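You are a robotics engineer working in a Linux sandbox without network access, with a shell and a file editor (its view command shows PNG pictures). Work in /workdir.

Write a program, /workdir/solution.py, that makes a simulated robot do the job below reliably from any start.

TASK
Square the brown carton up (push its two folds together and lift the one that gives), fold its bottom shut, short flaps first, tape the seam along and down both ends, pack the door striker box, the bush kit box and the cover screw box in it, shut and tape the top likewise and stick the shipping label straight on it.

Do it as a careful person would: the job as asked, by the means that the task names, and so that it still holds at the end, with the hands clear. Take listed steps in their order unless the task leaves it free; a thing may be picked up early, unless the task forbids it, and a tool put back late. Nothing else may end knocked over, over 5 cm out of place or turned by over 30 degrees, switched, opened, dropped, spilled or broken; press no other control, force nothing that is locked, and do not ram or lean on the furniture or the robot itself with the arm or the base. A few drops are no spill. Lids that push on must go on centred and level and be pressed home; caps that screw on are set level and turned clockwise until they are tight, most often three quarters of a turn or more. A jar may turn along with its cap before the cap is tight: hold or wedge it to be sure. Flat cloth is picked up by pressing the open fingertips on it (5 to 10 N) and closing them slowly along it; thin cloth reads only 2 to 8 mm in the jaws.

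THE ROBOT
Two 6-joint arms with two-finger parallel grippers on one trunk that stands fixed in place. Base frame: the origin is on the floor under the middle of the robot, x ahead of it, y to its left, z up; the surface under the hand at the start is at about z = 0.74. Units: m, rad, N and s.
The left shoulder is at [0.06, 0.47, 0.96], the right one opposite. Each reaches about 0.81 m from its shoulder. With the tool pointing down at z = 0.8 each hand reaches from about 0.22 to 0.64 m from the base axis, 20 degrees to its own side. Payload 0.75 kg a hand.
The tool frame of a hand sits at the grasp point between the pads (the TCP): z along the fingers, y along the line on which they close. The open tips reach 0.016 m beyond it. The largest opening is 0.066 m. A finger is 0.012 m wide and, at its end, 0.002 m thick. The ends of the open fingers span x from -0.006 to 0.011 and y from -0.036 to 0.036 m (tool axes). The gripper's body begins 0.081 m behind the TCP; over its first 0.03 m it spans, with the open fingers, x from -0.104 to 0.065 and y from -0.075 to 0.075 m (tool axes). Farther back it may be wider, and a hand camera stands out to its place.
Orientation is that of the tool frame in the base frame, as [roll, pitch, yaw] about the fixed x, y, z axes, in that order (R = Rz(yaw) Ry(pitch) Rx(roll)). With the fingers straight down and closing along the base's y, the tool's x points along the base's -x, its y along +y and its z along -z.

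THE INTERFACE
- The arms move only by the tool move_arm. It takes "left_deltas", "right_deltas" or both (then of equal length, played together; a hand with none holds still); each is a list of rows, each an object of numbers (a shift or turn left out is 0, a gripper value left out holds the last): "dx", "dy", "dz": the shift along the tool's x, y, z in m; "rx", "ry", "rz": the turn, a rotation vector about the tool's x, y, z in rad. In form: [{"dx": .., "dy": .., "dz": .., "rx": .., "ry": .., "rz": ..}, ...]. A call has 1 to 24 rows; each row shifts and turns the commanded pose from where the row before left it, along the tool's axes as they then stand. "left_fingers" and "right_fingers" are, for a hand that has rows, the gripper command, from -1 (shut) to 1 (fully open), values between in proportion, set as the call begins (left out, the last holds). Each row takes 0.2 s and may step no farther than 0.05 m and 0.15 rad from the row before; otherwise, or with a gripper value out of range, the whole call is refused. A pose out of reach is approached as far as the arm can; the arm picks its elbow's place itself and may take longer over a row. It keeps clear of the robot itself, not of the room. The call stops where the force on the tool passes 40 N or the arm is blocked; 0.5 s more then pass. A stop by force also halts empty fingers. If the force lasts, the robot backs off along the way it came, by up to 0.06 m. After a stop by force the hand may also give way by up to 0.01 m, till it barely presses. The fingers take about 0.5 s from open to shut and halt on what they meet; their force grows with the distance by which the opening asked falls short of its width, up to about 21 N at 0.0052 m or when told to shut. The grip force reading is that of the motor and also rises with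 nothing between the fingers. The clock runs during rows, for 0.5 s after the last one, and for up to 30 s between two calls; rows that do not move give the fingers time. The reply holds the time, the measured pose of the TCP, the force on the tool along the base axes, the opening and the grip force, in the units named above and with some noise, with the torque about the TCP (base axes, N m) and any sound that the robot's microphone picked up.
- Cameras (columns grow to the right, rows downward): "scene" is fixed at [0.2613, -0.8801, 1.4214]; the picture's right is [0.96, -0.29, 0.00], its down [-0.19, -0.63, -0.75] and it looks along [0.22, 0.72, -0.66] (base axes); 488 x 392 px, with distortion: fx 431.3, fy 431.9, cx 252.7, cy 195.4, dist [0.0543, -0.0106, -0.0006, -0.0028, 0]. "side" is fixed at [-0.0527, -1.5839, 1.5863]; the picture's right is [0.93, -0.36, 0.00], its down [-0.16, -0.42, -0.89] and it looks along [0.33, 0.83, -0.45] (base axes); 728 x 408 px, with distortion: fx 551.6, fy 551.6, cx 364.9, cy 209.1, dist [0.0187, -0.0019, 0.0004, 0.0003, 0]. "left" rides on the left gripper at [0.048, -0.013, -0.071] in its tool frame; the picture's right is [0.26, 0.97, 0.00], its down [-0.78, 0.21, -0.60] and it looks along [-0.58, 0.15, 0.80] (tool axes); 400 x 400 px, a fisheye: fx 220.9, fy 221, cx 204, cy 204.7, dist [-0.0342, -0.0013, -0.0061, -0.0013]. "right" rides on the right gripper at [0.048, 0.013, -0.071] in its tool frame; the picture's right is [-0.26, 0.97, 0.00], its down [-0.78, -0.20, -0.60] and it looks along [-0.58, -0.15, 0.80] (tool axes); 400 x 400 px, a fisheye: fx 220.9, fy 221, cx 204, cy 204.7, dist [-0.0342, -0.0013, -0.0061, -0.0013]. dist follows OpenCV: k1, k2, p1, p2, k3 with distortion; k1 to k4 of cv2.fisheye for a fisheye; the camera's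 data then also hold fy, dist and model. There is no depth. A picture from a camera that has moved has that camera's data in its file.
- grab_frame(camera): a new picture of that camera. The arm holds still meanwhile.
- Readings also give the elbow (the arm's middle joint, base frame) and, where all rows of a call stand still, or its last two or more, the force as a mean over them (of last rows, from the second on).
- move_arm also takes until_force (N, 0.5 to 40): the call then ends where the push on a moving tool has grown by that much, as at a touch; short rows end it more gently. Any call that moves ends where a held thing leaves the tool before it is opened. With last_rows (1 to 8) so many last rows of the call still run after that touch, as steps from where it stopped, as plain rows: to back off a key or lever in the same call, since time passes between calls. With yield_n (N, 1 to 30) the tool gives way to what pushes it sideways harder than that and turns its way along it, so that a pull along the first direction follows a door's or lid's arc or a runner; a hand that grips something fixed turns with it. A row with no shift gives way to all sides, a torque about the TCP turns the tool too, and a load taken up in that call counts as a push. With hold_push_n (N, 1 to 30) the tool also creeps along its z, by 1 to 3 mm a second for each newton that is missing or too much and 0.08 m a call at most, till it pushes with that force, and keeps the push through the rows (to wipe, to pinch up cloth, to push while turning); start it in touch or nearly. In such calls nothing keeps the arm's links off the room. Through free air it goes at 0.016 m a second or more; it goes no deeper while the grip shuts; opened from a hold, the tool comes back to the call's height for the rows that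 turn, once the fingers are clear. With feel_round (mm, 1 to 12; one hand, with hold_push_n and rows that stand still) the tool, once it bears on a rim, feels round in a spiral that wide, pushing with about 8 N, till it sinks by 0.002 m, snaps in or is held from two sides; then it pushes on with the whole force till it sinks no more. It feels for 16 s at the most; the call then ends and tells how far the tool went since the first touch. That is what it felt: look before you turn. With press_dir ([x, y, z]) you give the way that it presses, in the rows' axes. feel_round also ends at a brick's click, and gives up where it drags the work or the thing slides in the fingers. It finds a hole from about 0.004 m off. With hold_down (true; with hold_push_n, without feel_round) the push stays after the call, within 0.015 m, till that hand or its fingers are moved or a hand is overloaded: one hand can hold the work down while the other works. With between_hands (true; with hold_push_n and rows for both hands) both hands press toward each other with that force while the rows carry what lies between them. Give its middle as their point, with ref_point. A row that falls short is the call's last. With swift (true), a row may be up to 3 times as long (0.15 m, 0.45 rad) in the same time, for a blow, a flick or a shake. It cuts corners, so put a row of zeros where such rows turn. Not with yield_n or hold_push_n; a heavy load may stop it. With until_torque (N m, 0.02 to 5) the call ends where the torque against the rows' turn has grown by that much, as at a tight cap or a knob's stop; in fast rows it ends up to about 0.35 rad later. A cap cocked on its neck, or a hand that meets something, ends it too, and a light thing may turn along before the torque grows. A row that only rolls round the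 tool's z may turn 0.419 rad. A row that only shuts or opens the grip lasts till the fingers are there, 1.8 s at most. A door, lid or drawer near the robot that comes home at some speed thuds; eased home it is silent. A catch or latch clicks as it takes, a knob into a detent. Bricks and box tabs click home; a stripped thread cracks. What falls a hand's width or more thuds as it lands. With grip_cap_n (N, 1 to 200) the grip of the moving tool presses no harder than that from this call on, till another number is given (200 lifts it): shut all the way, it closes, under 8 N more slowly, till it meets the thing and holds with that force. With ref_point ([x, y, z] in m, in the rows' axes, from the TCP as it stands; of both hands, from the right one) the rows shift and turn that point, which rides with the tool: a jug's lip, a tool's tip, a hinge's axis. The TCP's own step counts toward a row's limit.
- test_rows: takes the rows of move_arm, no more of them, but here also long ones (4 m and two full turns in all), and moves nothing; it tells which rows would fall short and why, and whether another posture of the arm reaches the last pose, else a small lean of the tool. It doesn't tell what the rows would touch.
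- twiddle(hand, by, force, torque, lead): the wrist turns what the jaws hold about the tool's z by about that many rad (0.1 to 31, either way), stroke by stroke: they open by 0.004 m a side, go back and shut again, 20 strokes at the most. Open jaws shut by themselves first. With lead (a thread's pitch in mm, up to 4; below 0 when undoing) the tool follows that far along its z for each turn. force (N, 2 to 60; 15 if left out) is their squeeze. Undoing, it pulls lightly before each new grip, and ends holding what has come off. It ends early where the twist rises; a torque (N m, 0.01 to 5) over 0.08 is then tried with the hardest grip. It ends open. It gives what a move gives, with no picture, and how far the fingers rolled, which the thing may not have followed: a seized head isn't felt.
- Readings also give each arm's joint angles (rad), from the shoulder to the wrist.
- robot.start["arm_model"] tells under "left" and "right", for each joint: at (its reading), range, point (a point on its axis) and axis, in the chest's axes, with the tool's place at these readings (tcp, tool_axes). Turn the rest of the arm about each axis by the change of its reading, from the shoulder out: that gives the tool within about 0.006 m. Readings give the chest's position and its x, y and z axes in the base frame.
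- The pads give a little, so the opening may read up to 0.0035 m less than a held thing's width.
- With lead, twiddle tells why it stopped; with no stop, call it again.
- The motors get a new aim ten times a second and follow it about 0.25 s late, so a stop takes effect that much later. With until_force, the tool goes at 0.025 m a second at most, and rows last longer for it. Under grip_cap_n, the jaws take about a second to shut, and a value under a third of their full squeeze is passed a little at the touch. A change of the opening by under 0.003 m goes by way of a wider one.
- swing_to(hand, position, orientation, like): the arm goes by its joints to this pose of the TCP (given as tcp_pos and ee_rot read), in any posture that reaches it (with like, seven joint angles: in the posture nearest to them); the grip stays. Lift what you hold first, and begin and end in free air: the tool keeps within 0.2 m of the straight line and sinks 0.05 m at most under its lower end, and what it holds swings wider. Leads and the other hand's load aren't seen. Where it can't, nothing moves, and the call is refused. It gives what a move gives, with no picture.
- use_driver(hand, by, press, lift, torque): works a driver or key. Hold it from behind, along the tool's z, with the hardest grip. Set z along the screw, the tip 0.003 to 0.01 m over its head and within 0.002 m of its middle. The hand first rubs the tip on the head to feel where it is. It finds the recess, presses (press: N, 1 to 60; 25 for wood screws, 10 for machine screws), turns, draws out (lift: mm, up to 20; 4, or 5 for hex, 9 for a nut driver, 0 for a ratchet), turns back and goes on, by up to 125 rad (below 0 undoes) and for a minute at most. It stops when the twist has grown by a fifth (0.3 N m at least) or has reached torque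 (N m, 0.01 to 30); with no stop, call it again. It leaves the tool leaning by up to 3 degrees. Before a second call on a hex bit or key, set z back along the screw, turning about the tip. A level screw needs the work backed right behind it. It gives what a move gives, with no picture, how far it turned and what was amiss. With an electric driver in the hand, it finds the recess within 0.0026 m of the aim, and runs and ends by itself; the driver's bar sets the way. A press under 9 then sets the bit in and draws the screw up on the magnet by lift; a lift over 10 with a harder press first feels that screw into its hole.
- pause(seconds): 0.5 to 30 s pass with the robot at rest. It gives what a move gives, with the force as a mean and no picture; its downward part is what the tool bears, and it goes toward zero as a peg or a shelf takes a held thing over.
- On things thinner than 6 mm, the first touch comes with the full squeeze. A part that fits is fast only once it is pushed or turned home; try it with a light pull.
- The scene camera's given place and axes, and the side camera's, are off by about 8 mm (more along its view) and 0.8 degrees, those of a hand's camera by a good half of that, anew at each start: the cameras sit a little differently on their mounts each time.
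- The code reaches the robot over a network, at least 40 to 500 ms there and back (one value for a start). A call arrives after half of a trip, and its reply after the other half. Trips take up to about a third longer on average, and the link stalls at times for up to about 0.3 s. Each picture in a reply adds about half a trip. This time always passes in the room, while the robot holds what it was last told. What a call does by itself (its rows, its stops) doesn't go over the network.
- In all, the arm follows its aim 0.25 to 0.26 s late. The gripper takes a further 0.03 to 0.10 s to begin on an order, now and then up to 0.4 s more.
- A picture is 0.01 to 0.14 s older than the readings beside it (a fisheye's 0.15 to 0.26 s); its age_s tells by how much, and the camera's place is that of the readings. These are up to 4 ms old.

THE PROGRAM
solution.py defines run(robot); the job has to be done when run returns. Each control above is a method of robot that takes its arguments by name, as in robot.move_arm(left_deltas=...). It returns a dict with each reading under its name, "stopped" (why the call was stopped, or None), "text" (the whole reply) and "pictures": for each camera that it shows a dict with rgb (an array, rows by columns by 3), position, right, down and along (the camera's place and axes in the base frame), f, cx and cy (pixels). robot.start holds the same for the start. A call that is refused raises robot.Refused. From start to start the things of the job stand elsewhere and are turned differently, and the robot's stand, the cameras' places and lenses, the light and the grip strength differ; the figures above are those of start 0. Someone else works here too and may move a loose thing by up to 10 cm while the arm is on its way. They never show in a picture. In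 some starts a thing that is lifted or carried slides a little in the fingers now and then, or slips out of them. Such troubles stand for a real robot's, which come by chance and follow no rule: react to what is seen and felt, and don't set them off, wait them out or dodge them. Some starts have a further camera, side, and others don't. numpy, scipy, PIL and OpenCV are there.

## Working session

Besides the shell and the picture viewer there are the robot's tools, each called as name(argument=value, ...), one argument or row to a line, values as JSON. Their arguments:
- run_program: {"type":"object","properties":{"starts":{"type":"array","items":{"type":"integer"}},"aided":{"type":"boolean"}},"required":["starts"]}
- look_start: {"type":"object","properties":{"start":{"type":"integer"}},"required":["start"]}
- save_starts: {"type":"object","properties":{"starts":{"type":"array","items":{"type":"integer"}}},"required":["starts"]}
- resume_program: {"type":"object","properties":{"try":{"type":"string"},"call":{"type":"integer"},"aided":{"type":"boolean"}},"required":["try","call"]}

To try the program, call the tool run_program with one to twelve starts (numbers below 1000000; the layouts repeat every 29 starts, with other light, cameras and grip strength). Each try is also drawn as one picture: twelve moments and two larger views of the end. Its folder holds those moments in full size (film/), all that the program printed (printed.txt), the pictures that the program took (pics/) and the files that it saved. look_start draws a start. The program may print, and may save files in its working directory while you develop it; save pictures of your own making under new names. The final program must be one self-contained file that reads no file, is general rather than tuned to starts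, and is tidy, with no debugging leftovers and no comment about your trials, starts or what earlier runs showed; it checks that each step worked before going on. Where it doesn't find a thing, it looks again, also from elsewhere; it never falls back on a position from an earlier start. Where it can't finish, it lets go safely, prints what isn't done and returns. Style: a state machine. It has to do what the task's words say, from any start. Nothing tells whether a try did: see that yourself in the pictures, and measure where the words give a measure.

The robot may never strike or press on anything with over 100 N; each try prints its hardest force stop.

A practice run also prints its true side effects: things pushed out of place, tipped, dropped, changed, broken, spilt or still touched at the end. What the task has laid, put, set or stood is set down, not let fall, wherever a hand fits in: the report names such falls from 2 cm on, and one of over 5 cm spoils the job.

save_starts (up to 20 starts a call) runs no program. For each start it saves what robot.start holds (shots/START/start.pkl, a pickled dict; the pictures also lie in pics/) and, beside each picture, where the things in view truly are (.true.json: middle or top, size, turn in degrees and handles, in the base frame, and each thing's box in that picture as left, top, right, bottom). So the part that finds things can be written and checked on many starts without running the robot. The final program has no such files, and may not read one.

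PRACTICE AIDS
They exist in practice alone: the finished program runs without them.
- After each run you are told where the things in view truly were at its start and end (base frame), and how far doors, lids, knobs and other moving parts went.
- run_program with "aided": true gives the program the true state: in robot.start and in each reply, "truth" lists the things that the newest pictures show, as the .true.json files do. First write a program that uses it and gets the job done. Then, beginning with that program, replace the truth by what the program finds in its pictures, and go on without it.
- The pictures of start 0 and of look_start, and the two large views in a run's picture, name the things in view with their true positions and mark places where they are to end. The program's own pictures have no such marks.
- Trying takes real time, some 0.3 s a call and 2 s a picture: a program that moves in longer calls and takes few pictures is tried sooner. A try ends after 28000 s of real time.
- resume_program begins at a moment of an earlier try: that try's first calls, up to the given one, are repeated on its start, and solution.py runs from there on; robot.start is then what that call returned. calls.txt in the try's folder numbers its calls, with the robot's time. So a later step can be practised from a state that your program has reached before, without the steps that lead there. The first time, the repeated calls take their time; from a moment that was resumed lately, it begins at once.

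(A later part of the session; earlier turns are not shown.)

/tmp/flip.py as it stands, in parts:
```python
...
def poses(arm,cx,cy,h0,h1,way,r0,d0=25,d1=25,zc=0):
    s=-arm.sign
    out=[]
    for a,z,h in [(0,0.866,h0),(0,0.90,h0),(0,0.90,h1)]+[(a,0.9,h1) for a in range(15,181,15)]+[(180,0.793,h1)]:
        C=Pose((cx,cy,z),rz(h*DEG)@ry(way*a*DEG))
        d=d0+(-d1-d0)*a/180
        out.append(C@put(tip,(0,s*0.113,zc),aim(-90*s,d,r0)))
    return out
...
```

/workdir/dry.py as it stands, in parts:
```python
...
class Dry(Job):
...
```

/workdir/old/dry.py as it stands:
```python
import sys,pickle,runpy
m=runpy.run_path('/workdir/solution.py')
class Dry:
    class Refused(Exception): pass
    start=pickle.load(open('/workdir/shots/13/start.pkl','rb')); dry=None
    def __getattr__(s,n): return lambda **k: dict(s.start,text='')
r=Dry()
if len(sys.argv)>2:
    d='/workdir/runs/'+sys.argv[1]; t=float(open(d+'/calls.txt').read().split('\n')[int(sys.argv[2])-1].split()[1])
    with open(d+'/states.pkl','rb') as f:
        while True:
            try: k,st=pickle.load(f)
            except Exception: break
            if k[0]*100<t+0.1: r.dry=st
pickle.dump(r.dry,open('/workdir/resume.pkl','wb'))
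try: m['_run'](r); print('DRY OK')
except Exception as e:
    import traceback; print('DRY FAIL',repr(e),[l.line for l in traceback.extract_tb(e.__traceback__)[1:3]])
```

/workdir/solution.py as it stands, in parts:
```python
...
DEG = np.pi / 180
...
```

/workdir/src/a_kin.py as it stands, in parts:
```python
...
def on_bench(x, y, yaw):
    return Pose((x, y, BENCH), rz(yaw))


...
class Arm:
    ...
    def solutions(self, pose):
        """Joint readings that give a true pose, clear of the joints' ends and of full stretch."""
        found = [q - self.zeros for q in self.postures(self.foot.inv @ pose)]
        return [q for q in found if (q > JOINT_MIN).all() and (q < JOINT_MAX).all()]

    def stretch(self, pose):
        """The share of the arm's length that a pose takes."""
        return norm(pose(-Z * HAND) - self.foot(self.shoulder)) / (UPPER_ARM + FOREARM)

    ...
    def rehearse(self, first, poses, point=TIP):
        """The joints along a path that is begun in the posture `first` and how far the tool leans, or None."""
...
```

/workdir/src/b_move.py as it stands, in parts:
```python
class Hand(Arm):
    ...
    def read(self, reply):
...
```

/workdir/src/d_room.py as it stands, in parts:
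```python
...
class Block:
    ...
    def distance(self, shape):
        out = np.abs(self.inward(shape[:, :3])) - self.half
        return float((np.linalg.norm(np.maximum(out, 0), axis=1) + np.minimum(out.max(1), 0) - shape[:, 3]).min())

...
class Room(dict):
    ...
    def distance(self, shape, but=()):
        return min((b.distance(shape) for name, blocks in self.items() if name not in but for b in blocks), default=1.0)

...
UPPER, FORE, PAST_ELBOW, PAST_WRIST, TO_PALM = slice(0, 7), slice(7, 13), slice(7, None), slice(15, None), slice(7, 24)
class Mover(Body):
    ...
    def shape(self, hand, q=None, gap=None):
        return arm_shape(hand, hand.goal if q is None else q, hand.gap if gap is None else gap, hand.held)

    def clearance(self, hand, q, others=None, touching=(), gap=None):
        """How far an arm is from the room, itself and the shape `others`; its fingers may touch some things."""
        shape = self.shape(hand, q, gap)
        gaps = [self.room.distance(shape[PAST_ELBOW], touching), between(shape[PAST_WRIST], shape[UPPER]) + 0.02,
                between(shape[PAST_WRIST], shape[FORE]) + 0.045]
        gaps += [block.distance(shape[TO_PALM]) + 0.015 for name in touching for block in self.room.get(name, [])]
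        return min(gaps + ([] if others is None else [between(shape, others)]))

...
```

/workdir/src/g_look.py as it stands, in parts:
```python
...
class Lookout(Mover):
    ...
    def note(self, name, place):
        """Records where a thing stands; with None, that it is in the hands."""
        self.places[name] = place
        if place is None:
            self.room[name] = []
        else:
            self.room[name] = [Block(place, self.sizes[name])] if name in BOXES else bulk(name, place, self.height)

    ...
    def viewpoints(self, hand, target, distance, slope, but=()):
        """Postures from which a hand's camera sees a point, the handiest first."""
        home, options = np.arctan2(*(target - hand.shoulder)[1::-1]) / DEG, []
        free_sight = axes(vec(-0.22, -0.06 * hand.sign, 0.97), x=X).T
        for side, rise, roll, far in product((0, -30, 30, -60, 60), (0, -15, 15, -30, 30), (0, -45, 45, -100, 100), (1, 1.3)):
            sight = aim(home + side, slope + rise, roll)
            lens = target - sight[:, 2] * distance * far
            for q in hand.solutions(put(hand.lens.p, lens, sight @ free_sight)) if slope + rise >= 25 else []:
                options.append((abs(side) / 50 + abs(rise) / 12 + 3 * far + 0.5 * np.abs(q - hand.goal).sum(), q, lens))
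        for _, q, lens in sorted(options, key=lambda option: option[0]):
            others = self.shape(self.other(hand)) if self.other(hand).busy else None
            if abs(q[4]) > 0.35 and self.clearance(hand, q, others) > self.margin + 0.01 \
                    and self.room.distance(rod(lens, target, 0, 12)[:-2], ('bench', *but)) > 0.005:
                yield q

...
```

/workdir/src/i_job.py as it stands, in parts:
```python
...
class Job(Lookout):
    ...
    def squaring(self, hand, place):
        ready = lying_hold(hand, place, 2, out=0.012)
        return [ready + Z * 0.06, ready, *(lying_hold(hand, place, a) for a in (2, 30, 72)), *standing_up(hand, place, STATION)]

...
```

```bash
cd /workdir; sed -n 1,270p src/i_job.py
```

```text
# ---------------------------------------------------------------- the job

SLOTS = dict(zip(BOXES, (-0.064, 0.064, 0.0)))


class Job(Lookout):
    """The state machine. Each state checks its own result and returns the next state, or raises Trouble."""

    def __init__(self, robot):
        super().__init__(robot)
        self.both = self.left, self.right
        self.packed, self.done = [], []
        self.packing_place = self.gun_home = self.gun_grip = self.tipping_place = None

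    @property
    def top(self):
        return self.places[CARTON] + Z * (self.middle + UPRIGHT)

    def each(self, path, *args):
        return {hand: path(hand, *args) for hand in self.both}

    def cost(self, paths, touching=(), gap=OPEN):
        return sum(self.entry(hand, poses, touching, gap)[1] for hand, poses in paths.items())

    @contextmanager
    def supposing(self, changes):
        """Lets a plan be made for a room in which some things stand elsewhere."""
        room, self.room = self.room, Room({**self.room, **changes})
        try:
            yield
        finally:
            self.room = room

    # ------------------------------------------------------------ getting ready

    def survey(self):
        self.choose_rest(View(self.robot.start['pictures']['scene']))
        self.room['unseen'] = [Block(on_bench(0.6, 0, 0), (0.72, 3, 0.08)), Block(on_bench(0.85, -0.2, 0), (0.4, 0.8, 0.24))]
        self.grip({hand: OPEN for hand in self.both})
        self.search(FLAT_CARTON, spot_flat)
        self.learn_arms()
        views = [self.picture(camera) for camera in self.fixed]
        for camera, view in zip(self.fixed, views):
            view.pose = self.mounts[camera] = mounting(view, self.places[FLAT_CARTON])
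        for name in ('leaflet', GUN, 'label', *BOXES):
            self.search(name, self.spotter(name), views)
        self.margin = 0.025
        for name in (GUN, 'label', *BOXES):
            self.sight(name)
        del self.room['unseen']
        self.packing_place = self.choose_packing_place()
        return self.make_room

    def choose_packing_place(self):
        def cost(place):
            if self.room.space(bulk(CARTON, place)[0]) < 0.02:
                return np.inf
            total = self.cost(self.each(turning_over, STATION, place, self.turning_height(place)))
            for name, y in SLOTS.items():
                down = slot(place, self.sizes[name], packing_grips(self.sizes[name])[0], y)
                total += self.cost({self.left: [down + Z * 0.2, down]}) + 100 * max(0, self.left.stretch(down + Z * 0.2) - 0.95)
            return total + 30 * place.apart(STATION)[0] + 3 * place.apart(STATION)[1]

        with self.supposing({name: [] for name in (FLAT_CARTON, *BOXES)}):
            return min((on_bench(x, y, h) for x in (0.34, 0.37) for y in (-0.06, -0.03, 0) for h in turns(-30, 1, 15)), key=cost)

    def turning_height(self, place):
        swept = Block(place @ Pose(X * 0.03), (0.24, 0.26, 0.1))
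        return 0.165 if self.room.space(swept, but=[CARTON, FLAT_CARTON]) > 0 else 0.23

    def squaring(self, hand, place):
        ready = lying_hold(hand, place, 2, out=0.012)
        return [ready + Z * 0.06, ready, *(lying_hold(hand, place, a) for a in (2, 30, 72)), *standing_up(hand, place, STATION)]

    def choose_squaring_place(self):
        """The place nearest to the flat carton's own where it can be squared up."""
        now = self.places[FLAT_CARTON]
        options = [on_bench(x, y, yaw) for x in (0.38, 0.41, 0.44) for y in np.arange(-0.22, -0.02, 0.015) for yaw in turns(-100, -79, 10)]
        options.sort(key=lambda place: place.apart(now)[0] + 0.1 * place.apart(now)[1] + 0.25 * abs(place.yaw + np.pi / 2))
        options = [(place, 0.03) for place in options]
        if abs(now.yaw + np.pi / 2) < 16 * DEG and 0.345 < now.p[0] < 0.47:
            options.insert(0, (now, 0.008))
        with self.supposing({name: [] for name in (FLAT_CARTON, *BOXES)}):
            for place, space in options:
                if self.room.space(bulk(FLAT_CARTON, place)[0]) > space \
                        and self.cost(self.each(self.squaring, place), ['bench'], 0) < 16:
                    return place
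        raise Trouble('there is no room to square the carton up')

    def sliding_way(self, start, goal):
        """Places by which the flat carton slides to a goal past the things that stay."""
        centre = Pose(X * HALF_WIDE)
        far, turn = (start @ centre).apart(goal @ centre)
        way, count = [start], int(max(far / 0.02, turn / (8 * DEG))) + 1
        for left in range(count, 1, -1):
            wish = (way[-1] @ centre).toward(goal @ centre, 1 / left) @ centre.inv
            way.append(max((wish + vec(x, y, 0) for x, y in product((-0.02, -0.01, 0, 0.01, 0.02), repeat=2)),
                           key=lambda place: 5 * min(self.room.space(bulk(FLAT_CARTON, place)[0], [FLAT_CARTON, *BOXES]), 0.015)
                           + 5 * min((place @ centre).p[0], 0.36) - place.apart(wish)[0]))
        return way + [goal]

    def make_room(self):
        """Takes the boxes out of the way of the carton and the hands, then slides the flat carton into place."""
        start, goal = self.places[FLAT_CARTON], self.choose_squaring_place()
        way = self.sliding_way(start, goal)
        zone = [bulk(FLAT_CARTON, place)[0].footprint() for place in way] + [Block(STATION, (0.2, 0.33, 0.1)).footprint()]
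        zone += [Block(STATION.toward(self.packing_place, s), (0.2, 0.29, 0.1)).footprint() for s in (0.5, 1)]
        zone += [self.shape(hand, hand.solve(lying_hold(hand, goal, a, out=0.012)), 0) for hand in self.both for a in (2, 72)]
        zone = np.vstack(zone)
        strays = [name for name in BOXES if self.room[name][0].distance(zone) < 0.008 or not self.packable(name, self.places[name])]
        if strays:
            self.park(strays, zone)
        elif goal is not start:
            self.slide(way[:9] if len(way) > 11 else way)
        else:
            return self.square_up
        return self.make_room

    def best_grip(self, name, places, grips, hands):
        """The hand and grip that suit a box at all the places: (cost, hand, grip)."""
        def cost(hand, grip):
            paths = [[place @ grip + Z * 0.06, place @ grip] for place in places]
            return sum(self.cost({hand: path}, ['bench', name], self.jaws(name)) for path in paths) \
                + 10 * abs(grip.R[0, 1]) + 2 * grip.R[2, 2] + 60 * max(0, hand.stretch(paths[0][0]) - 0.95)

        return min(((cost(hand, grip), hand, grip) for hand in hands for grip in grips), key=lambda option: option[0])

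    def jaws(self, name):
        return min(OPEN, self.sizes[name][1] + 0.022)

    def packable(self, name, place):
        with self.supposing({FLAT_CARTON: [], name: [], CARTON: [Block(self.packing_place, (0.18, 0.25, 0.18))]}):
            return self.best_grip(name, [place], packing_grips(self.sizes[name]), [self.left])[0] < 1.5

    def parking_place(self, name, zone):
        options = [on_bench(x, y, yaw) for x in np.arange(0.3, 0.59, 0.02) for y in np.arange(0.1, 0.36, 0.02) for yaw in turns(-90, 1, 45)]

        def space(place):
            block = Block(place, self.sizes[name] + (0, 0.02, 0))
            ground = block.footprint()
            return min(block.distance(zone), self.room.space(block, [name]), ground[:, 0].min() - 0.235, 0.42 - ground[:, 1].max())

        spaces = [(space(place), place) for place in options]
        for room, place in sorted(spaces, key=lambda s: s[1].apart(self.places[name])[0] - 10 * min(s[0], 0.04)):
            if room > 0.015 and self.packable(name, place):
                return place
        raise Trouble(f'there is no room to put the {name} aside')

    def park(self, names, zone):
        """Puts the handiest of some boxes aside. One that only the right hand reaches goes by way of the flat carton."""
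        costs = {name: self.best_grip(name, [self.places[name]], fetching_grips(self.sizes[name]), [self.left])[0] for name in names}
        name = min(costs, key=costs.get)
        if costs[name] < np.inf:
            hand, goal = self.left, self.parking_place(name, zone)
        else:
            spots = [self.places[FLAT_CARTON](HALF_WIDE + u, v, 0.011) for u in (-0.12, 0, 0.12) for v in (-0.06, 0, 0.06)]
            hand, goal = self.right, Pose(min(spots, key=lambda p: norm(p - self.left.shoulder)), rz(-35 * DEG))
        grip = self.pick(hand, name, fetching_grips)
        with self.supposing({FLAT_CARTON: []}):
            goal = min((goal, goal @ Pose(R=rz(np.pi))), key=lambda p: self.cost({hand: [p @ grip + Z * 0.09, p @ grip]}, ['bench']))
        self.enter({hand: [goal @ grip + Z * 0.09, goal @ grip]}, ['bench', FLAT_CARTON])
        self.go({hand: [goal @ grip + Z * 0.015, (goal @ grip).pushing(-2 * Z)]}, 0.08)
        self.release(hand, self.jaws(name))
        self.note(name, goal)
        self.go({hand: goal @ grip + Z * 0.06})

    def pick(self, hand, name, grips):
        """Takes a box after a last look from close by, and returns the hand's pose in the box's frame."""
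        for _ in range(5):
            place = self.places[name]
            cost, _, grip = self.best_grip(name, [place], grips(self.sizes[name]), [hand])
            if cost == np.inf:
                raise Trouble(f'the {name} cannot be gripped where it is')
            self.enter({hand: [place @ grip + Z * 0.06, place @ grip]}, ['bench', name], {hand: OPEN})
            if not self.measure(name, [self.picture(hand.side)]):
                self.sight(name)
            elif (np.array(self.places[name].apart(place)) < (0.008, 0.1)).all():
                break
        else:
            raise Trouble(f'the {name} does not keep its place')
        place, size = self.places[name], self.sizes[name]
        self.go({hand: place @ grip + Z * 0.03}, grips={hand: self.jaws(name)})
        self.settle(hand)
        self.go({hand: place @ grip}, 0.06)
        self.grip({hand: 0})
        if abs(hand.gap - size[1] + 0.001) > 0.005:
            raise Trouble(f'the fingers missed the {name}')
        grip = put(TIP, grip(TIP), rz(np.arctan(grip.R[0, 1] / grip.R[1, 1])) @ grip.R)
        ends = [vec(s * (size[0] - size[1]) / 2, 0, size[2] / 2) for s in (-1, 1)]
        hand.carry(balls(grip.inv, rod(*ends, size[1] * 0.55, 3)), (0.15, grip.inv(0, 0, 0)))
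        self.room[name] = []
        self.go({hand: hand.aim + Z * 0.06})
        return grip

    def release(self, hand, gap):
        hand.push = np.zeros(3)
        hand.carry()
        self.grip({hand: gap})

    def slide(self, way):
        """Slides the flat carton over the bench under two pressing hands."""
        def path(hand, dip):
            half = way[len(way) // 2]
            spot = half.inv(half(HALF_WIDE, 0, 0.01) - Y * hand.sign * 0.1)
            points = np.array([place(spot) for place in way])
            poses = [put(TIP + X * 0.011, p, aim(np.arctan2(*(p - hand.shoulder)[1::-1]) / DEG, dip)) for p in points]
            pulls = [unit(d + 1e-9) * 3 for d in np.diff(points, axis=0)]
            pressed = [pose.pushing(pull - 9 * Z) for pose, pull in zip(poses, [0, *pulls])]
            return [poses[0] + Z * 0.05, poses[0] + Z * 0.005, *pressed, poses[-1].pushing(-4 * Z), poses[-1] + Z * 0.05]

        touching = ['bench', FLAT_CARTON]
        paths = {hand: min((path(hand, dip) for dip in (70, 60, 50, 40, 30)),
                           key=lambda p: self.cost({hand: p}, touching, 0.02) + 100 * max(0.93, *map(hand.stretch, p)))
                 for hand in self.both}
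        self.enter(paths, touching, {hand: 0.02 for hand in self.both})
        self.go({hand: p[1:] for hand, p in paths.items()}, 0.07)
        self.note(FLAT_CARTON, way[-1])
        self.grip({hand: OPEN for hand in self.both})
        self.sight(FLAT_CARTON)

    # ------------------------------------------------------------ squaring up

    def held_opening(self):
        """How far the carton is open, in degrees, from the distance between the fingers in its two folds."""
        half = norm(self.left.at(TIP) - self.right.at(TIP)) / 2 - 0.0015
        return np.arccos(np.clip((half ** 2 - HALF_LONG ** 2 - HALF_WIDE ** 2) / (2 * HALF_LONG * HALF_WIDE), -1, 1)) / DEG

    def push_folds(self, place, offset):
        """Pushes the two folds together and lifts the one that gives; False if the carton stays flat.
        It gives only where the fingers bear level with the creases, so they first feel for the bench."""
        def holds(*args, **more):
            return {hand: lying_hold(hand, place, *args, **more) + Z * lift[hand] for hand in self.both}

        lift = {hand: BENCH + 0.001 - lying_hold(hand, place, 2)(TIP)[2] for hand in self.both}
        self.go({hand: [pose + Z * 0.006, pose.pushing(-5 * Z)] for hand, pose in holds(2, out=0.012).items()}, 0.06)
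        lift = {hand: hand.at(TIP)[2] - BENCH - 0.002 for hand in self.both}
        lift[self.right] += offset
        level = holds(2)[self.right](TIP)[2]
        for _ in range(4):
            self.go(holds(2, out=0.008), 0.05)
            self.go(holds(2, 3), 0.03)
            miss = self.right.at(TIP)[2] - level
            if abs(miss) < 0.0007:
                break
            lift[self.right] -= 0.8 * miss
        self.go({hand: [holds(2, force)[hand] for force in (8, 14, 19)] for hand in self.both})
        for opening, force in SQUARING:
            self.go(holds(opening, force), 0.05)
            if opening == 30 and self.held_opening() < 22:
                self.go({hand: [holds(2, 12)[hand], holds(2, 3)[hand], holds(2, out=0.012)[hand]] for hand in self.both}, 0.05)
                return False
        return True

    def square_up(self):
        place = self.places[FLAT_CARTON]
        with self.supposing({FLAT_CARTON: []}):
            self.enter(self.each(self.squaring, place), ['bench'], {hand: 0 for hand in self.both})
        if not self.measure(FLAT_CARTON, [self.picture(camera) for camera in (LEFT, RIGHT, 'scene')]):
            self.sight(FLAT_CARTON)
        if self.places[FLAT_CARTON].apart(place)[0] > 0.008:
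            return self.make_room
        place = self.places[FLAT_CARTON]
        if not self.push_folds(place, (0.0005, 0.002, -0.001, 0.0012, -0.002)[self.setbacks['square_up'] % 5]):
            raise Trouble('the carton stays flat')
        self.note(FLAT_CARTON, None)
        self.go(self.each(standing_up, place, STATION), 0.08)
        self.middle = BOTTOM_UP
        self.note(CARTON, STATION)
```

```bash
cd /workdir; sed -n 270,530p src/i_job.py
```

```text
        self.note(CARTON, STATION)
        return self.break_creases

    def break_creases(self):
        """Bends the walls on past square, so far that they spring back to it."""
        asked = 90
        while self.held_opening() < 124 and asked < 155:
            asked += min(15, 128 - self.held_opening())
            self.go(self.each(standing_hold, STATION, asked, 3), 0.04)
        self.wait(3)
        self.go({hand: [standing_hold(hand, STATION, a) for a in (120, 105, 90)] + [standing_hold(hand, STATION, 90, out=0.035)]
                 for hand in self.both}, 0.04)
        self.go({hand: hand.aim + Z * 0.04 for hand in self.both}, grips={hand: OPEN for hand in self.both})
        self.opening = np.pi / 2
        self.done.append('square')
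        return self.set_at_station

    def set_at_station(self):
        for _ in range(3):
            place = self.sight_carton((0, 0, 0, 0))
            if (np.array(place.apart(STATION)) < (0.012, 4 * DEG)).all():
                return self.fold_short_flaps
            self.clamp_along(self.each(shifting, place, STATION, self.middle, 10 if self.packed else 6), STATION)
        raise Trouble('the carton does not come to stand where it can be taped')

    def clamp_along(self, paths, end):
        with self.supposing({CARTON: []}):
            goals = self.entries(paths)
        self.grip({hand: OPEN for hand in self.both})
        self.travel(goals)
        self.go({hand: path[1] for hand, path in paths.items()})
        self.settle(*self.both)
        self.go({hand: path[2:] for hand, path in paths.items()}, 0.07)
        self.note(CARTON, end)

    # ------------------------------------------------------------ folding shut

    def fold_short_flaps(self):
        """Both at once, and far down, so that they stay nearly level."""
        top = self.top
        paths = {hand: [short_flap(hand, top, 0, 0.035)] + [short_flap(hand, top, a) for a in (*range(0, 121, 15), 133)]
                 for hand in self.both}
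        self.grip({hand: 0 for hand in self.both})
        with self.supposing({CARTON: []}):
            goals = self.entries(paths)
        self.travel(goals)
        self.go({hand: path[1:] for hand, path in paths.items()}, 0.07)
        self.wait(10)
        self.go({hand: path[-2:4:-1] + [path[5] + Z * 0.07 - top.R @ Y * hand.sign * 0.08] for hand, path in paths.items()}, 0.08)
        self.grip({hand: OPEN for hand in self.both})
        self.sight_carton((0, 82, 0, 82))
        return self.fold_long_flaps

    def fold_long_flaps(self):
        top, left, right = self.top, self.left, self.right
        self.grip({left: 0.04, right: OPEN})
        with self.supposing({CARTON: []}):
            goals = self.entries({right: [wedge(top, 0.12), wedge(top, 0)], left: pinching(left, top)})
        self.travel(goals)
        self.go({left: pinching(left, top)[1:3], right: [wedge(top, 0.06), wedge(top, 0.025)]}, 0.1)
        self.settle(left, right)
        self.take_flap(left)
        self.go({right: wedge(top, -0.018)}, 0.05)
        self.go({left: [pinch(left, top, a).pushing(-3 * Z) for a in (15, 30, 45, 55)]}, 0.08)
        self.go({right: wedge(top, 0.12)}, 0.1, {right: 0.04})
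        self.go({left: [pinch(left, top, a).pushing(-3 * Z) for a in (70, 80)]}, 0.08)
        with self.supposing({CARTON: []}):
            goals = self.entries({right: pinching(right, top)})
        self.travel(goals)
        self.go({right: pinching(right, top)[1:3]}, 0.1)
        self.settle(right)
        self.take_flap(right)
        angles = (15, 30, 45, 60, 70, 80)
        self.go({right: [pinch(right, top, a) for a in angles],
                 left: [pinch(left, top, 80).pushing(-3 * Z * (1 - a / 80)) for a in angles]}, 0.08)
        self.wait(4)
        self.go({left: [pinch(left, top, a) for a in (68, 55)]}, 0.1)
        self.grip({left: 0.02})
        self.go({left: [pinch(left, top, 48, 0.05), pinch(left, top, 48, 0.06) + Z * 0.05]}, 0.1)
        self.go({left: seam_hold(top, 35, 0.03)}, 0.1, {left: OPEN})
        self.go({left: [seam_hold(top, a, 0, force) for a, force in ((45, 0), (60, 3), (75, 5), (80, 5))]}, 0.05)
        self.grip({right: 0.008})
        self.go({right: pinch(right, top, 78, 0.06)}, 0.1)
        self.go({left: seam_hold(top, 90, 0, 15), right: pinch(right, top, 78, 0.1) + Z * 0.05}, 0.06)
        self.flaps = np.full(4, np.pi / 2)
        self.sight_carton((85, 90, 85, 90))
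        return self.take_gun

    def take_flap(self, hand):
        self.grip({hand: 0})

    # ------------------------------------------------------------ taping

    def roller(self, y, z, tilt, push=(0, 0, 0)):
        return (gun_on_seam(self.top, y, z, tilt) @ self.gun_grip).pushing(self.top.R @ push)

    @contextmanager
    def level_wrist(self):
        """Keeps the right forearm from rolling while the wrist passes through straight."""
        self.right.stride[3] = 0.01
        try:
            yield
        finally:
            self.right.stride[3] = self.right.stride[0]

    def choose_tipping_place(self):
        """Where the lying gun can be rolled onto its roll by bending the wrist alone."""
        def cost(option):
            heading, far, lying = option
            with self.level_wrist():
                effort = self.cost({self.right: [tipped(lying, a) @ GUN_GRIP for a in range(0, 91, 15)]}, ['bench', GUN], 0.02)
            space = self.room.distance(balls(lying, GUN_BALLS), ['bench', GUN])
            return effort + abs(heading + 15) / 10 + 30 * abs(far - 0.53) + 500 * max(0, 0.015 - space)

        foot = vec(*self.right.foot(self.right.shoulder)[:2], BENCH + GUN_HEIGHT + GUN_GRIP.p[2])
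        return min(((heading, far, put(GUN_GRIP.p, foot + rz(heading * DEG) @ X * far, rz((heading + 92) * DEG)))
                    for heading in (-25, -15, -5) for far in (0.47, 0.5, 0.53)), key=cost)[2]

    def take_gun(self):
        right = self.right
        self.grip({right: OPEN})
        for _ in range(5):
            place = self.places[GUN]
            grasp = (place + Z * GUN_HEIGHT) @ GUN_GRIP
            self.travel({right: self.gun_posture(grasp + Z * 0.09)})
            if not self.measure(GUN, [self.picture(RIGHT)]):
                self.sight(GUN)
            elif self.places[GUN].apart(place)[0] < 0.01:
                break
        else:
            raise Trouble('the tape gun does not keep its place')
        self.gun_home = self.places[GUN] + Z * GUN_HEIGHT
        self.tipping_place = lying = self.choose_tipping_place()
        grasp = self.gun_home @ GUN_GRIP
        self.go({right: [grasp + Z * 0.06, grasp]}, 0.08, {right: 0.05})
        self.settle(right)
        self.grip({right: 0})
        if abs(right.gap - 0.02) > 0.005:
            raise Trouble('the fingers missed the tape gun')
        self.gun_grip = GUN_GRIP + (self.gun_home.inv(right.at.p) - GUN_GRIP.p) * (1, 0, 1)
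        self.room[GUN] = []
        self.bear_gun(False)
        self.go({right: lying @ self.gun_grip}, 0.08)
        with self.level_wrist():
            self.go({right: [tipped(lying, a) @ self.gun_grip for a in range(10, 91, 10)]}, 0.08)
        self.bear_gun(True)
        self.go({right: right.aim + Z * 0.03}, 0.06)
        return self.tape_seam

    def gun_posture(self, pose):
        for turn in turns(0, 41, 4):
            for q in self.right.solutions(Pose(pose.p, rz(turn) @ pose.R)):
                if q[4] > 0 and q[5] > 0:
                    return q
        raise Trouble('the tape gun is out of reach')

    def bear_gun(self, lifted):
        inward = self.gun_grip.inv
        load = (0.65, inward(0.01, 0, 0)) if lifted else (0.2, np.zeros(3))
        self.right.carry(balls(inward, GUN_BALLS), load, inward(ROLLER if lifted else HUB))

    def tape_seam(self):
        """One strip: up the near end, along the seam and down the far end. The edges are rounded without pressure."""
        left, right, roller, wall = self.left, self.right, self.roller, OUTER_LONG + 0.0115
        self.go({right: [roller(y, -0.04, 45) for y in (-0.19, -0.15, -wall)]}, 0.07)
        self.heard = ''
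        for force in (4, 6, 8, 10, 12, 14):
            self.go({right: roller(-wall, -0.04, 45, (0, force, 0))}, 0.04)
            if 'rip' in self.heard:
                break
        else:
            raise Trouble('the tape does not take on the carton')
        self.go({right: roller(-wall, 0, 45, (0, force, 3))}, 0.03)
        self.go({right: [roller(-wall, 0.025, 35), roller(-0.105, 0.025, 12)]}, 0.07)
        self.go({right: roller(-0.105, 0.012, 12, (0, 0, -10))}, 0.04)
        self.go({right: roller(0, 0.012, 12, (0, 2, -10))}, 0.04)
        self.go({left: left.aim.pushing((0, 0, 0)) + Z * 0.02}, 0.05)
        self.go({left: side_hold(self.top) + Z * 0.02}, 0.1, {left: 0.003})
        self.go({left: side_hold(self.top).pushing(-14 * Z)}, 0.05)
        self.go({right: roller(0.1, 0.012, 0, (0, 1, -10))}, 0.04)
        self.go({right: [roller(0.1, 0.014, -5), roller(0.108, 0.016, FAR_WALL_TILT)]}, 0.06)
        self.go({right: [roller(wall + 0.003, z, FAR_WALL_TILT) for z in (0.012, -0.004)]}, 0.03)
        for z, force in ((-0.004, 6), (-0.004, 11), (-0.046, 11)):
            self.go({right: roller(wall, z, FAR_WALL_TILT, (0, -force, 0))}, 0.03)
        early = 'snap' in self.heard
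        for y, tilt, force in ((wall, -38, 5), (wall + 0.005, -33, 8), (0.15, -35, 0), (0.18, -35, 0), (0.22, -35, 0)):
            if 'snap' not in self.heard:
                self.go({right: roller(y, -0.046, tilt, (0, -force, 0))}, 0.05)
        self.go({right: [roller(0.15, -0.04, -35), roller(0.15, 0.04, -15), roller(-0.2, 0.04, 45)]}, 0.1)
        self.go({left: left.aim.pushing((0, 0, 0)) + Z * 0.05}, 0.06)
        print('early', early, self.heard)
        return self.put_gun_back

    def put_gun_back(self):
        right, lying, grip = self.right, self.tipping_place, self.gun_grip
        self.go({right: [tipped(lying, 90) @ grip + Z * 0.03, tipped(lying, 90) @ grip]}, 0.08)
        self.bear_gun(False)
        with self.level_wrist():
            self.go({right: [tipped(lying, a) @ grip for a in range(80, -1, -10)]}, 0.08)
        self.go({right: self.gun_home @ grip}, 0.08)
        self.release(right, 0.05)
        self.note(GUN, self.gun_home - Z * GUN_HEIGHT)
        self.go({right: right.aim + Z * 0.09}, grips={right: OPEN})
        self.grip({self.left: OPEN})
        self.sight_carton((90, 90, 90, 90))
        return self.take_label if self.packed else self.turn_over

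    # ------------------------------------------------------------ packing

    def turn_over(self):
        end = self.packing_place
        self.clamp_along(self.each(turning_over, self.places[CARTON], end, self.turning_height(end)), end)
        self.middle, self.opening = UPRIGHT, np.pi - self.opening
        return self.pack

    def pack(self):
        left, name = self.left, next(name for name in BOXES if name not in self.packed)
        carton = self.sight_carton((0, 0, 0, 0))
        self.travel({self.right: self.rest[self.right]})
        grip = self.pick(left, name, packing_grips)
        down = slot(carton, self.sizes[name], grip, SLOTS[name])
        with self.supposing({CARTON: []}):
            goals = self.entries({left: [down + Z * 0.2, down]}, ['bench'])
        self.travel(goals)
        self.settle(left)
        self.go({left: down + Z * 0.04}, 0.08)
        self.move({left: down}, 0.03)
        self.release(left, min(OPEN, self.sizes[name][1] + 0.012))
        self.packed.append(name)
        self.go({left: [down + Z * 0.03, down + Z * 0.2]}, 0.08)
        return self.set_at_station if len(self.packed) == len(BOXES) else self.pack

    def take_label(self):
        return None

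    # ------------------------------------------------------------ the machine

    def let_go(self):
        pass

    def run(self, state=None):
        self.setbacks = Counter()
        state = state or self.survey
        while state:
            state = self.step(state)

    def step(self, state):
        return state()


def run(robot):
    Job(robot).run()
```

```bash
cd /workdir; cat src/lab.py; echo ------; cat mk.sh; echo ------; cat src/dev.py; echo -----; cat out.sh last.sh; cat src/mont.py
```

```text
# offline helper: everything in one namespace
import pickle,glob,json,sys,os,types
from PIL import Image
for _f in sorted(glob.glob('/workdir/src/[a-z]_*.py')): exec(compile(open(_f).read(),_f,'exec'))
np.set_printoptions(linewidth=200,suppress=True)
_m=types.ModuleType('devpose'); _m.Pose=Pose; sys.modules['devpose']=_m
def views(run,cams=None):
    out=[]
    for l in pickle.load(open(glob.glob(f'/workdir/runs/{run}*')[0]+'/log.pkl','rb')):
        if l['kind']!='pic' or (cams and l['cam'] not in cams): continue
        hs={}
        for k in HANDS:
            if 'q' in l: h=Arm(k); h.set_errors(l['errors'][k]); h.q=l['q'][k]; h.gap=l['gap'][k]
            else: h=Hand(k,l['r'])
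            hs[k]=h
        v=View(l['pic'],hs.get(l['cam']),np.vstack([arm_shape(h,h.q,h.gap) for h in hs.values()])); v.hands=hs; v.truth={t['name']:t for t in l.get('truth') or []}; v.cam=l['cam']; v.log=l; out.append(v)
    return out
def show(ims,cols,scale=1):
    ims=[cv2.resize(i if i.ndim==3 else np.dstack([i]*3),None,fx=scale,fy=scale,interpolation=cv2.INTER_AREA if scale<1 else cv2.INTER_CUBIC) for i in map(lambda i:np.clip(i,0,255).astype(np.uint8),ims)]
    H=max(i.shape[0] for i in ims); W=max(i.shape[1] for i in ims); M=np.zeros((H*-(-len(ims)//cols),W*cols,3),np.uint8)
    for n,i in enumerate(ims): M[n//cols*H:n//cols*H+i.shape[0],n%cols*W:n%cols*W+i.shape[1]]=i
    Image.fromarray(M).save('/workdir/v/m.png')
tip=vec(0,0,0.016); G=0.066
def gunR(h,n,phi):
    gz=-vec(np.cos(h*DEG),np.sin(h*DEG),0); t=-np.cross(gz,n)
    return axes(gz,x=np.cos(phi*DEG)*n+np.sin(phi*DEG)*t)
GH=Pose((-0.052,-0.017,-0.005),aim(0,56,0))
GUNS=np.vstack([rod((-0.14,-0.017,0),(-0.04,-0.017,0),0.019,5),[(0.031+0.026*np.cos(a),0.008+0.026*np.sin(a),0,0.031) for a in np.arange(8)*np.pi/4],[(0.1,-0.03,0,0.03),(0.135,-0.043,0.012,0.018),(0.135,-0.043,-0.012,0.018)]])
GC=Pose((-0.056,-0.017,-0.009),aim(180,90,0))
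def wd(a,p): return norm(p.p-p.R[:,2]*HAND-a.shoulder)
def flap(out,hinge,a,r,off=0.002):
    a=a*DEG; return hinge+r*(Z*np.cos(a)-out*np.sin(a))+off*(out*np.cos(a)+Z*np.sin(a))
def trace(arm,poses,point=tip):
    q,c=arm.entry(poses,point=point)
    if q is None: return None
    Q=[q]; lean=0
    for a,b in zip(poses,poses[1:]):
        n=int(max(a.apart(b)[0]/0.02,a.apart(b)[1]/0.1))+1
        for k in range(n):
            p=a.toward(b,(k+1)/n); q=arm.follow(p,q,point)
            if q is None: return None
            lean=max(lean,arm.true_pose(q).apart(p)[1])
        Q.append(q)
    return np.array(Q),lean/DEG
import time
TR=pickle.load(open('/workdir/truth.pkl','rb'))
def shot(s,cam='scene'):
    st=pickle.load(open(f'/workdir/shots/{s}/start.pkl','rb')); hs={h:Hand(h,st) for h in HANDS}
    if cam not in st['pictures']: return None
    return View(st['pictures'][cam],hs.get(cam),np.vstack([arm_shape(h,h.q,h.gap) for h in hs.values()]))
def draw(v,faces,im=None,col=(0,255,0),k=1):
    if im is None: im=cv2.resize(v.rgb,None,fx=k,fy=k,interpolation=cv2.INTER_CUBIC)
    w,n=outline(v,faces)
    for a in v.project(w@np.vstack(faces)): x,y=np.round((a+0.5)*k-0.5).astype(int); im[y,x]=col
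    return im
def perr(p,t,period=np.pi,off=0):
    if p is None: return 'NONE'
    return '%d,%d,%d'%(*((p.p[:2]-t['centre'][:2])*1e3).round(),round(wrap(p.yaw-(t['yaw']+off)*DEG,period)/DEG))
------
#!/bin/bash
# mk.sh [run call] : builds solution.py from exp.py and dry-runs it
cd /workdir; cat src/a_kin.py src/b_move.py src/c_cam.py src/d_room.py src/dev.py exp.py > solution.py
cat >> solution.py <<'X'
_run=run
def run(robot):
    import sys,traceback
    o=sys.stdout; sys.stdout=open('out.txt','w',buffering=1)
    try: _run(robot)
    except Exception: traceback.print_exc(file=sys.stdout,limit=3)
    finally: sys.stdout=o
X
python3 dry.py $@
------

import pickle, time
np.set_printoptions(linewidth=200, suppress=True)
def tr(r,tag=''):
    T=r.get('truth') or []; o=[]
    for t in sorted(T,key=lambda t:t['name']):
        n=t['name']
        if 'now' in t:
            if abs(t['now'])>=1 and n[-9:] not in('back wall',): o.append(''.join(w[0] for w in n.split()[2:])+'=%g'%t['now'])
        elif n in('brown carton','red tape gun'): o.append(f"{n.split()[-1]} {t['centre']} y{t['yaw']:g} t{t['tilt']}")
        elif 'tape' in n: o.append(str(t))
    print('   T',tag,' '.join(o))
class Dev(Body):
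    verbose=True
    def __init__(s,robot,start=None):
        super().__init__(robot); s.log=[]; s.t=time.time()
        if start is not None:
            cal=pickle.load(open('/workdir/cal.pkl','rb'))
            for h in HANDS: s.hands[h].set_errors(cal[start,h])
        s.mem={}; s.dry=type(robot).__name__=='Dry'
        if s.dry and robot.dry:
            for h in HANDS: s.hands[h].__dict__.update(robot.dry[h])
            s.mem=robot.dry['mem']
        elif robot.start['t']>0:
            import glob,os
            key=s.key(robot.start)
            got=pickle.load(open('/workdir/resume.pkl','rb'))
            for h in HANDS:
                s.hands[h].__dict__.update(got[h])
                if norm(s.hands[h].reading.p-robot.start[h+'_tcp_pos'])>0.006: raise Trouble('STATE MISMATCH')
                s.hands[h].read(robot.start)
            s.mem=got['mem']
    def key(s,r): return np.r_[r['t']*0.01,r['left_tcp_pos'],r['right_tcp_pos']]
    def keep(s):
        with open('states.pkl','ab') as f: pickle.dump((s.key(s.reply),dict({h:dict(s.hands[h].__dict__) for h in HANDS},mem=s.mem)),f)
    def take(s,reply,moved):
        aims={h:h.aim for h in moved}
        if s.dry:
            for h in moved: h.q=h.goal.copy(); print(h.side[0],h.aim.p.round(3),h.q.round(2))
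            return
        super().take(reply,moved); s.keep()
        extra=[l for l in reply['text'].split('\n') if not l.startswith(('t:','left_','right_','chest','right joints','left joints','stops so far'))]
        if s.verbose or extra:
            for h in moved:
                print(h.side[0],reply['t'],'r%.0f'%(time.time()-s.t),aims[h].p.round(3),'e',((h.at.p-aims[h].p)*1e3).round(0),(rotvec(h.at.R@aims[h].R.T)/DEG).round(0),'F',h.force.round(0),'g%.1f'%(h.gap*1e3),extra or '')
    def to(s,hand,pose,near=None):
        q=hand.solve(pose) if near is None else hand.solve(pose,near)
        if q is None: raise Trouble(f'no ik {hand.side} {pose.p}')
        s.swing(hand,q)
    def pic(s,*cams):
        if s.dry: return s.reply
        for c in cams:
            r=s.robot.grab_frame(camera=c); s.log.append(dict(kind='pic',cam=c,pic=r['pictures'][c],truth=r.get('truth'),q={k:h.q for k,h in s.hands.items()},errors={k:h.errors for k,h in s.hands.items()},gap={k:h.gap for k,h in s.hands.items()}))
        tr(r,'pic'); pickle.dump(s.log,open('log.pkl','wb')); return r

import sys as _sys, types as _types
_m=_types.ModuleType('devpose'); _m.Pose=Pose; Pose.__module__='devpose'; _sys.modules['devpose']=_m
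ROLLER=vec(0.142,-0.051,0.002); tip=vec(0,0,0.016)
def gunR(h,n,phi):
    gz=-vec(np.cos(h*DEG),np.sin(h*DEG),0); t=-np.cross(gz,n)
    return axes(gz,x=np.cos(phi*DEG)*n+np.sin(phi*DEG)*t)
def eye(hand,frm,at,up=Z):
    """tool pose whose camera at frm sees `at` in its free direction, upright"""
    Rc=axes(vec(-0.22,-0.06*hand.sign,0.97),x=X); Rw=axes(np.subtract(at,frm),x=up)
    return put(hand.lens.p,frm,Rw@Rc.T)
def flap(out,hinge,a,r,off=0.002):
    a=a*DEG; return hinge+r*(Z*np.cos(a)-out*np.sin(a))+off*(out*np.cos(a)+Z*np.sin(a))
G=0.066
def cart(b,default,top=0.9185):
    t={t['name']:t for t in b.reply.get('truth') or []}
    if b.dry or 'brown carton inside' not in t: return Pose((*default,top))
    i=t['brown carton inside']; p=i.get('centre') or i.get('top')
    print('   cart',p,t['brown carton']['yaw'])
    return Pose((p[0],p[1],top),rz(wrap((t['brown carton']['yaw']+90)*DEG,np.pi)))
GH=Pose((-0.052,-0.017,-0.005),aim(0,56,0))
def eyeq(hand,frm,at):
    d=unit(np.subtract(at,frm)); best=[]
    for k in range(12):
        up=rot(d*k*np.pi/6)@axes(d,x=-Z-0.01*X)[:,0]
        for q in hand.solutions(eye(hand,frm,at,up)): best.append((np.abs(q-hand.goal).sum()*0.3+min(k,12-k),tuple(q)))
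    if not best: raise Trouble('no eye')
    return np.array(min(best)[1])
GC=Pose((-0.056,-0.017,-0.009),aim(180,90,0)); NOSE=vec(0.15,-0.051,-0.029)
HUB=vec(0.031,0.008,0)
HULL=np.array([(-0.03,0.03,-0.029),(0.05,0.03,-0.029),(0.15,-0.05,-0.029)]+[HUB+(0.053*np.cos(a),0.053*np.sin(a),-0.024) for a in np.arange(0,3.2,0.1)])
def tipped(x,y,yaw,a):
    R=rz(yaw*DEG)@ry(a*DEG/4)@rx(-a*DEG); p=put(HUB,(x,y,0),R)
    return p+Z*(BENCH-p(HULL)[:,2].min())
HUB=vec(0.036,0.009,0); GC=Pose((-0.054,-0.018,-0.009),aim(180,90,0)); ROLLER=vec(0.141,-0.051,0.001)
def tipped(lying,a):
    R=lying.R@ry(a*DEG/4)@rx(-a*DEG)
    rim=HUB+vec(0,0,-0.024)+0.053*unit(vec(np.sin(a*DEG/4),np.sin(a*DEG)+1e-6,0))
    p=put(rim,lying(rim),R)
    return p+Z*(BENCH-p(np.array([rim,(-0.04,0.022,-0.029),(0.05,0.04,-0.029),(0.15,-0.05,-0.029)]))[:,2].min())
-----
#!/bin/bash
d=$(ls -dt /workdir/runs/*/|head -1); echo $d; cut -c1-${1:-200} $d/out.txt
#!/bin/bash
# usage: last.sh COLS WIDTH [pattern]  -> montage of the last run's pictures
rm -f /workdir/v/m.png; d=$(ls -dt /workdir/runs/*/ | head -1); echo $d; cd $d/pics; python3 /workdir/src/mont.py $1 $2 $(ls *.png | grep -v '^000' | grep -E "${3:-.}")
import sys,os
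from PIL import Image, ImageDraw
def mont(files,out,cols=4,w=None,crop=None):
    ims=[Image.open(f).convert('RGB') for f in files]
    if crop: ims=[i.crop(crop) for i in ims]
    if w: ims=[i.resize((w,int(i.size[1]*w/i.size[0])),Image.LANCZOS) for i in ims]
    W=max(i.size[0] for i in ims);H=max(i.size[1] for i in ims)
    cols=min(cols,len(ims))
    M=Image.new('RGB',(W*cols,H*((len(ims)+cols-1)//cols)))
    for k,(f,i) in enumerate(zip(files,ims)):
        ImageDraw.Draw(i).text((3,3),os.path.basename(f)[:-4],fill=(255,255,0))
        M.paste(i,((k%cols)*W,(k//cols)*H))
    M.save(out)
if __name__=='__main__':
    mont(sys.argv[3:],'/workdir/v/m.png',int(sys.argv[1]),int(sys.argv[2]) or None)
```

```bash
cd /workdir; export OMP_NUM_THREADS=1 OPENBLAS_NUM_THREADS=1; sed -i "s/\[:-2\], ('bench', \*but))/[:-2], ('bench', 'unseen', *but))/" src/g_look.py; timeout 550 python3 dry.py 13 27
```

```text
13 FAIL make_room Trouble('there is no room to square the carton up') ["raise Trouble('there is no room to square the carton up')"]  t121 p21 cpu23
27 FAIL make_room Trouble('there is no room to square the carton up') ["raise Trouble('there is no room to square the carton up')"]  t102 p21 cpu8
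```

```bash
cd /workdir; export OMP_NUM_THREADS=1 OPENBLAS_NUM_THREADS=1; cat >> dry.py <<'E'
E
cat > /tmp/t.py <<'E'
exec(open('/workdir/dry.py').read().split("def one")[0])
def why(j,hand,poses,touching=(),gap=None):
    print(hand.side,'stretch',np.round([hand.stretch(p) for p in poses],2))
    for first in hand.solutions(poses[0]):
        q=first; print(' first',first.round(2))
        for i,(a,b) in enumerate(zip(poses,poses[1:])):
            r=hand.rehearse(q,[a,b],hand.bears_at)
            if r is None: print('  ',i,'FAIL'); break
            q=r[0][-1]; sh=j.shape(hand,q,gap)
            near={k:round(min(b.distance(sh[PAST_ELBOW]) for b in v),3) for k,v in j.room.items() if v and min(b.distance(sh[PAST_ELBOW]) for b in v)<0.02}
            print('  ',i,q.round(2),'lean%.0f'%(r[1]/DEG),'room%.3f'%min(j.clearance(hand,x,None,touching,gap) for x in r[0]),near)
E
cp /tmp/t.py src/why.py; cat >> /tmp/t.py <<'E'
j=Dry(13)
for k,p in j.true.items():
    if k not in BOXES and k!=FLAT_CARTON: j.note(k,p)
print(j.true[FLAT_CARTON].p,j.true[FLAT_CARTON].yaw/DEG)
pl=on_bench(0.41,-0.1,-90*DEG)
for h in j.both: why(j,h,j.squaring(h,pl),['bench'],0)
E
python3 /tmp/t.py
```

```text
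[ 0.44  -0.125  0.74 ] -90.0
left stretch [0.77 0.77 0.78 0.78 0.76 0.76 0.64 0.61 0.58 0.56 0.54 0.53 0.52 0.55]
 first [ 0.74  0.67  1.58 -2.31 -0.66  0.11]
   0 [ 0.74  0.8   1.57 -2.15 -0.58 -0.07] lean0 room0.044 {'bench': 0.0}
   1 [ 0.76  0.82  1.53 -2.19 -0.59 -0.01] lean0 room0.044 {'bench': 0.001}
   2 [ 0.75  0.82  1.55 -2.05 -0.58 -0.15] lean0 room0.038 {'bench': -0.0}
   3 [ 0.73  0.83  1.59 -1.85 -0.6  -0.36] lean0 room0.030 {'bench': -0.001}
   4 [ 0.73  0.61  1.6  -2.14 -0.68 -0.01] lean0 room0.030 {}
   5 [ 0.65  0.53  1.95 -1.26 -0.93 -0.89] lean0 room0.090 {}
   6 [ 0.7   0.55  2.02 -1.11 -1.01 -0.78] lean0 room0.088 {}
   7 [ 0.76  0.56  2.09 -0.96 -1.08 -0.64] lean0 room0.073 {}
   8 [ 0.84  0.56  2.15 -0.8  -1.14 -0.47] lean0 room0.040 {}
   9 [ 0.92  0.54  2.19 -0.64 -1.18 -0.28] lean0 room0.032 {}
   10 [ 1.01  0.5   2.22 -0.48 -1.18 -0.08] lean0 room0.032 {}
   11 [ 1.09  0.44  2.22 -0.33 -1.15  0.14] lean0 room0.048 {}
   12 [ 1.14  0.69  2.17 -0.16 -1.32  0.03] lean0 room-0.005 {'stand': -0.005}
right stretch [0.57 0.56 0.56 0.56 0.56 0.6  0.54 0.63 0.72 0.8  0.87 0.93 0.97 0.92]
 first [0.02 0.3  2.13 0.57 0.76 2.75]
   0 [0.02 0.47 2.14 0.69 0.61 2.58] lean0 room0.020 {'bench': 0.007}
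   1 [0.05 0.47 2.14 0.7  0.6  2.61] lean0 room0.020 {'bench': 0.007}
   2 [-0.03  0.35  2.14  0.89  0.87  2.45] lean0 room0.024 {}
   3 [0.05 0.35 2.13 1.29 1.11 2.31] lean0 room0.056 {}
   4 [0.05 0.11 2.04 1.17 1.22 2.64] lean0 room0.079 {}
   5 [0.15 0.06 2.18 1.52 1.29 2.49] lean0 room0.076 {}
   6 [0.15 0.19 1.96 1.39 1.37 2.86] lean0 room0.073 {}
   7 [0.15 0.35 1.78 1.4  1.47 3.  ] lean8 room0.063 {}
   8 FAIL
 first [ 0.02  0.3   2.13 -2.57 -0.84 -0.4 ]
   0 [ 0.02  0.47  2.14 -2.45 -0.7  -0.56] lean0 room0.020 {'bench': 0.007}
   1 [ 0.05  0.47  2.14 -2.44 -0.68 -0.53] lean0 room0.020 {'bench': 0.007}
   2 [-0.03  0.35  2.14 -2.25 -0.96 -0.69] lean0 room0.024 {}
   3 [ 0.05  0.35  2.13 -1.86 -1.19 -0.83] lean0 room0.056 {}
   4 [ 0.05  0.11  2.04 -1.97 -1.3  -0.5 ] lean0 room0.079 {}
   5 [ 0.15  0.06  2.18 -1.62 -1.38 -0.65] lean0 room0.076 {}
   6 [ 0.15  0.19  1.96 -1.75 -1.45 -0.29] lean0 room0.073 {}
   7 [ 0.16  0.35  1.72 -1.83 -1.56  0.04] lean0 room0.062 {}
   8 [ 0.18  0.54  1.47 -1.87 -1.69  0.34] lean0 room0.057 {}
   9 [ 0.2   0.71  1.26 -1.86 -1.78  0.62] lean2 room0.057 {}
   10 [ 0.21  0.83  1.17 -1.82 -1.78  0.85] lean9 room0.059 {}
   11 [ 0.22  0.93  1.11 -1.78 -1.78  1.06] lean14 room0.059 {}
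   12 [ 0.23  1.11  1.07 -1.74 -1.78  0.94] lean11 room0.059 {}
```

```bash
cd /workdir; ls runs | tr '\n' ' '; for r in 029 030; do sed -n '/^def run/,/^_run/p' runs/${r}_start13/solution.py | head -60; done
```

```text
003_start27 004_start27 005_start6 006_start13 006_start18 006_start6 007_start13 008_start13 009_start13 010_start13 011_start13 012_start13 013_start13 014_start13 015_start13 016_start13 017_start13 018_start13 019_start13 020_start13 021_start13 022_start13 023_start13 024_start13 025_start13 026_start13 027_start13 028_start13 029_start13 030_start13 031_start13 032_start13 033_start13 034_start13 035_start13 036_start13 037_start13 038_start13 039_start13 040_start13 041_start13 042_start13 043_start13 044_start13 045_start13 046_start13 047_start13 048_start13 049_start13 050_start13 051_start13 052_start13 053_start13 054_start13 055_start13 056_start13 057_start13 058_start13 059_start13 060_start13 061_start13 062_start13 063_start13 064_start13 065_start13 def run(robot):
    b=Dev(robot,13); L,R=b.left,b.right; b.verbose=False
    C0=Pose(vec(0.44,-0.122,0.818)+vec(-60/90*0.05,-60/90*0.06,0.1),rz(-60/90*20*DEG)@ry(60*DEG))
    hold={h:C0.inv@h.aim for h in (L,R)}
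    def at(C,f=2):
        P={h:C@hold[h] for h in hold}; d=unit(P[R](tip)-P[L](tip))
        P[L]=put(tip,P[L](tip),rz(30*DEG)@P[L].R)
        return {L:P[L].pushing(f*d),R:P[R].pushing(-f*d)}
    C=Pose((0.39,-0.182,0.866),rz(-20*DEG)@ry(90*DEG))
    b.move(at(C+Z*0.04),0.05); tr(b.reply)
    b.pic('side')
    b.move(at(C),0.05); tr(b.reply); print(L.q,R.q)
    d=unit(R.aim(tip)-L.aim(tip))
    b.move({L:L.aim+d*0.015,R:R.aim+-d*0.015},0.03); tr(b.reply); tr(robot.pause(seconds=3))
    for k in range(5):
        b.move({L:L.aim.pushing((0,0,0))+-d*0.014,R:R.aim.pushing((0,0,0))+d*0.014},0.03); tr(b.reply)
    for k in range(3): tr(robot.pause(seconds=3))
    b.pic('side')
_run=run
def run(robot):
    import sys,traceback
    o=sys.stdout; sys.stdout=open('out.txt','w',buffering=1)
    try: _run(robot)
    except Exception: traceback.print_exc(file=sys.stdout,limit=3)
    finally: sys.stdout=o
def run(robot):
    b=Dev(robot,13); L,R=b.left,b.right; b.verbose=False
    d=unit(R.aim(tip)-L.aim(tip))
    for k in range(3):
        b.move({L:put(tip,L.aim(tip)+d*0.0+X*0.005,L.aim.R).pushing(2*d),R:put(tip,R.aim(tip)-d*0.027+X*0.015,rz(-3*DEG)@R.aim.R).pushing(-2*d)},0.03); tr(b.reply)
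    tr(robot.pause(seconds=3))
    d=unit(R.aim(tip)-L.aim(tip))
    for k in range(6):
        b.move({L:L.aim.pushing((0,0,0))+-d*0.008,R:R.aim.pushing((0,0,0))+d*0.02},0.03); tr(b.reply)
    for k in range(2): tr(robot.pause(seconds=5))
    b.pic('side')
_run=run
def run(robot):
    import sys,traceback
    o=sys.stdout; sys.stdout=open('out.txt','w',buffering=1)
    try: _run(robot)
    except Exception: traceback.print_exc(file=sys.stdout,limit=3)
    finally: sys.stdout=o
```

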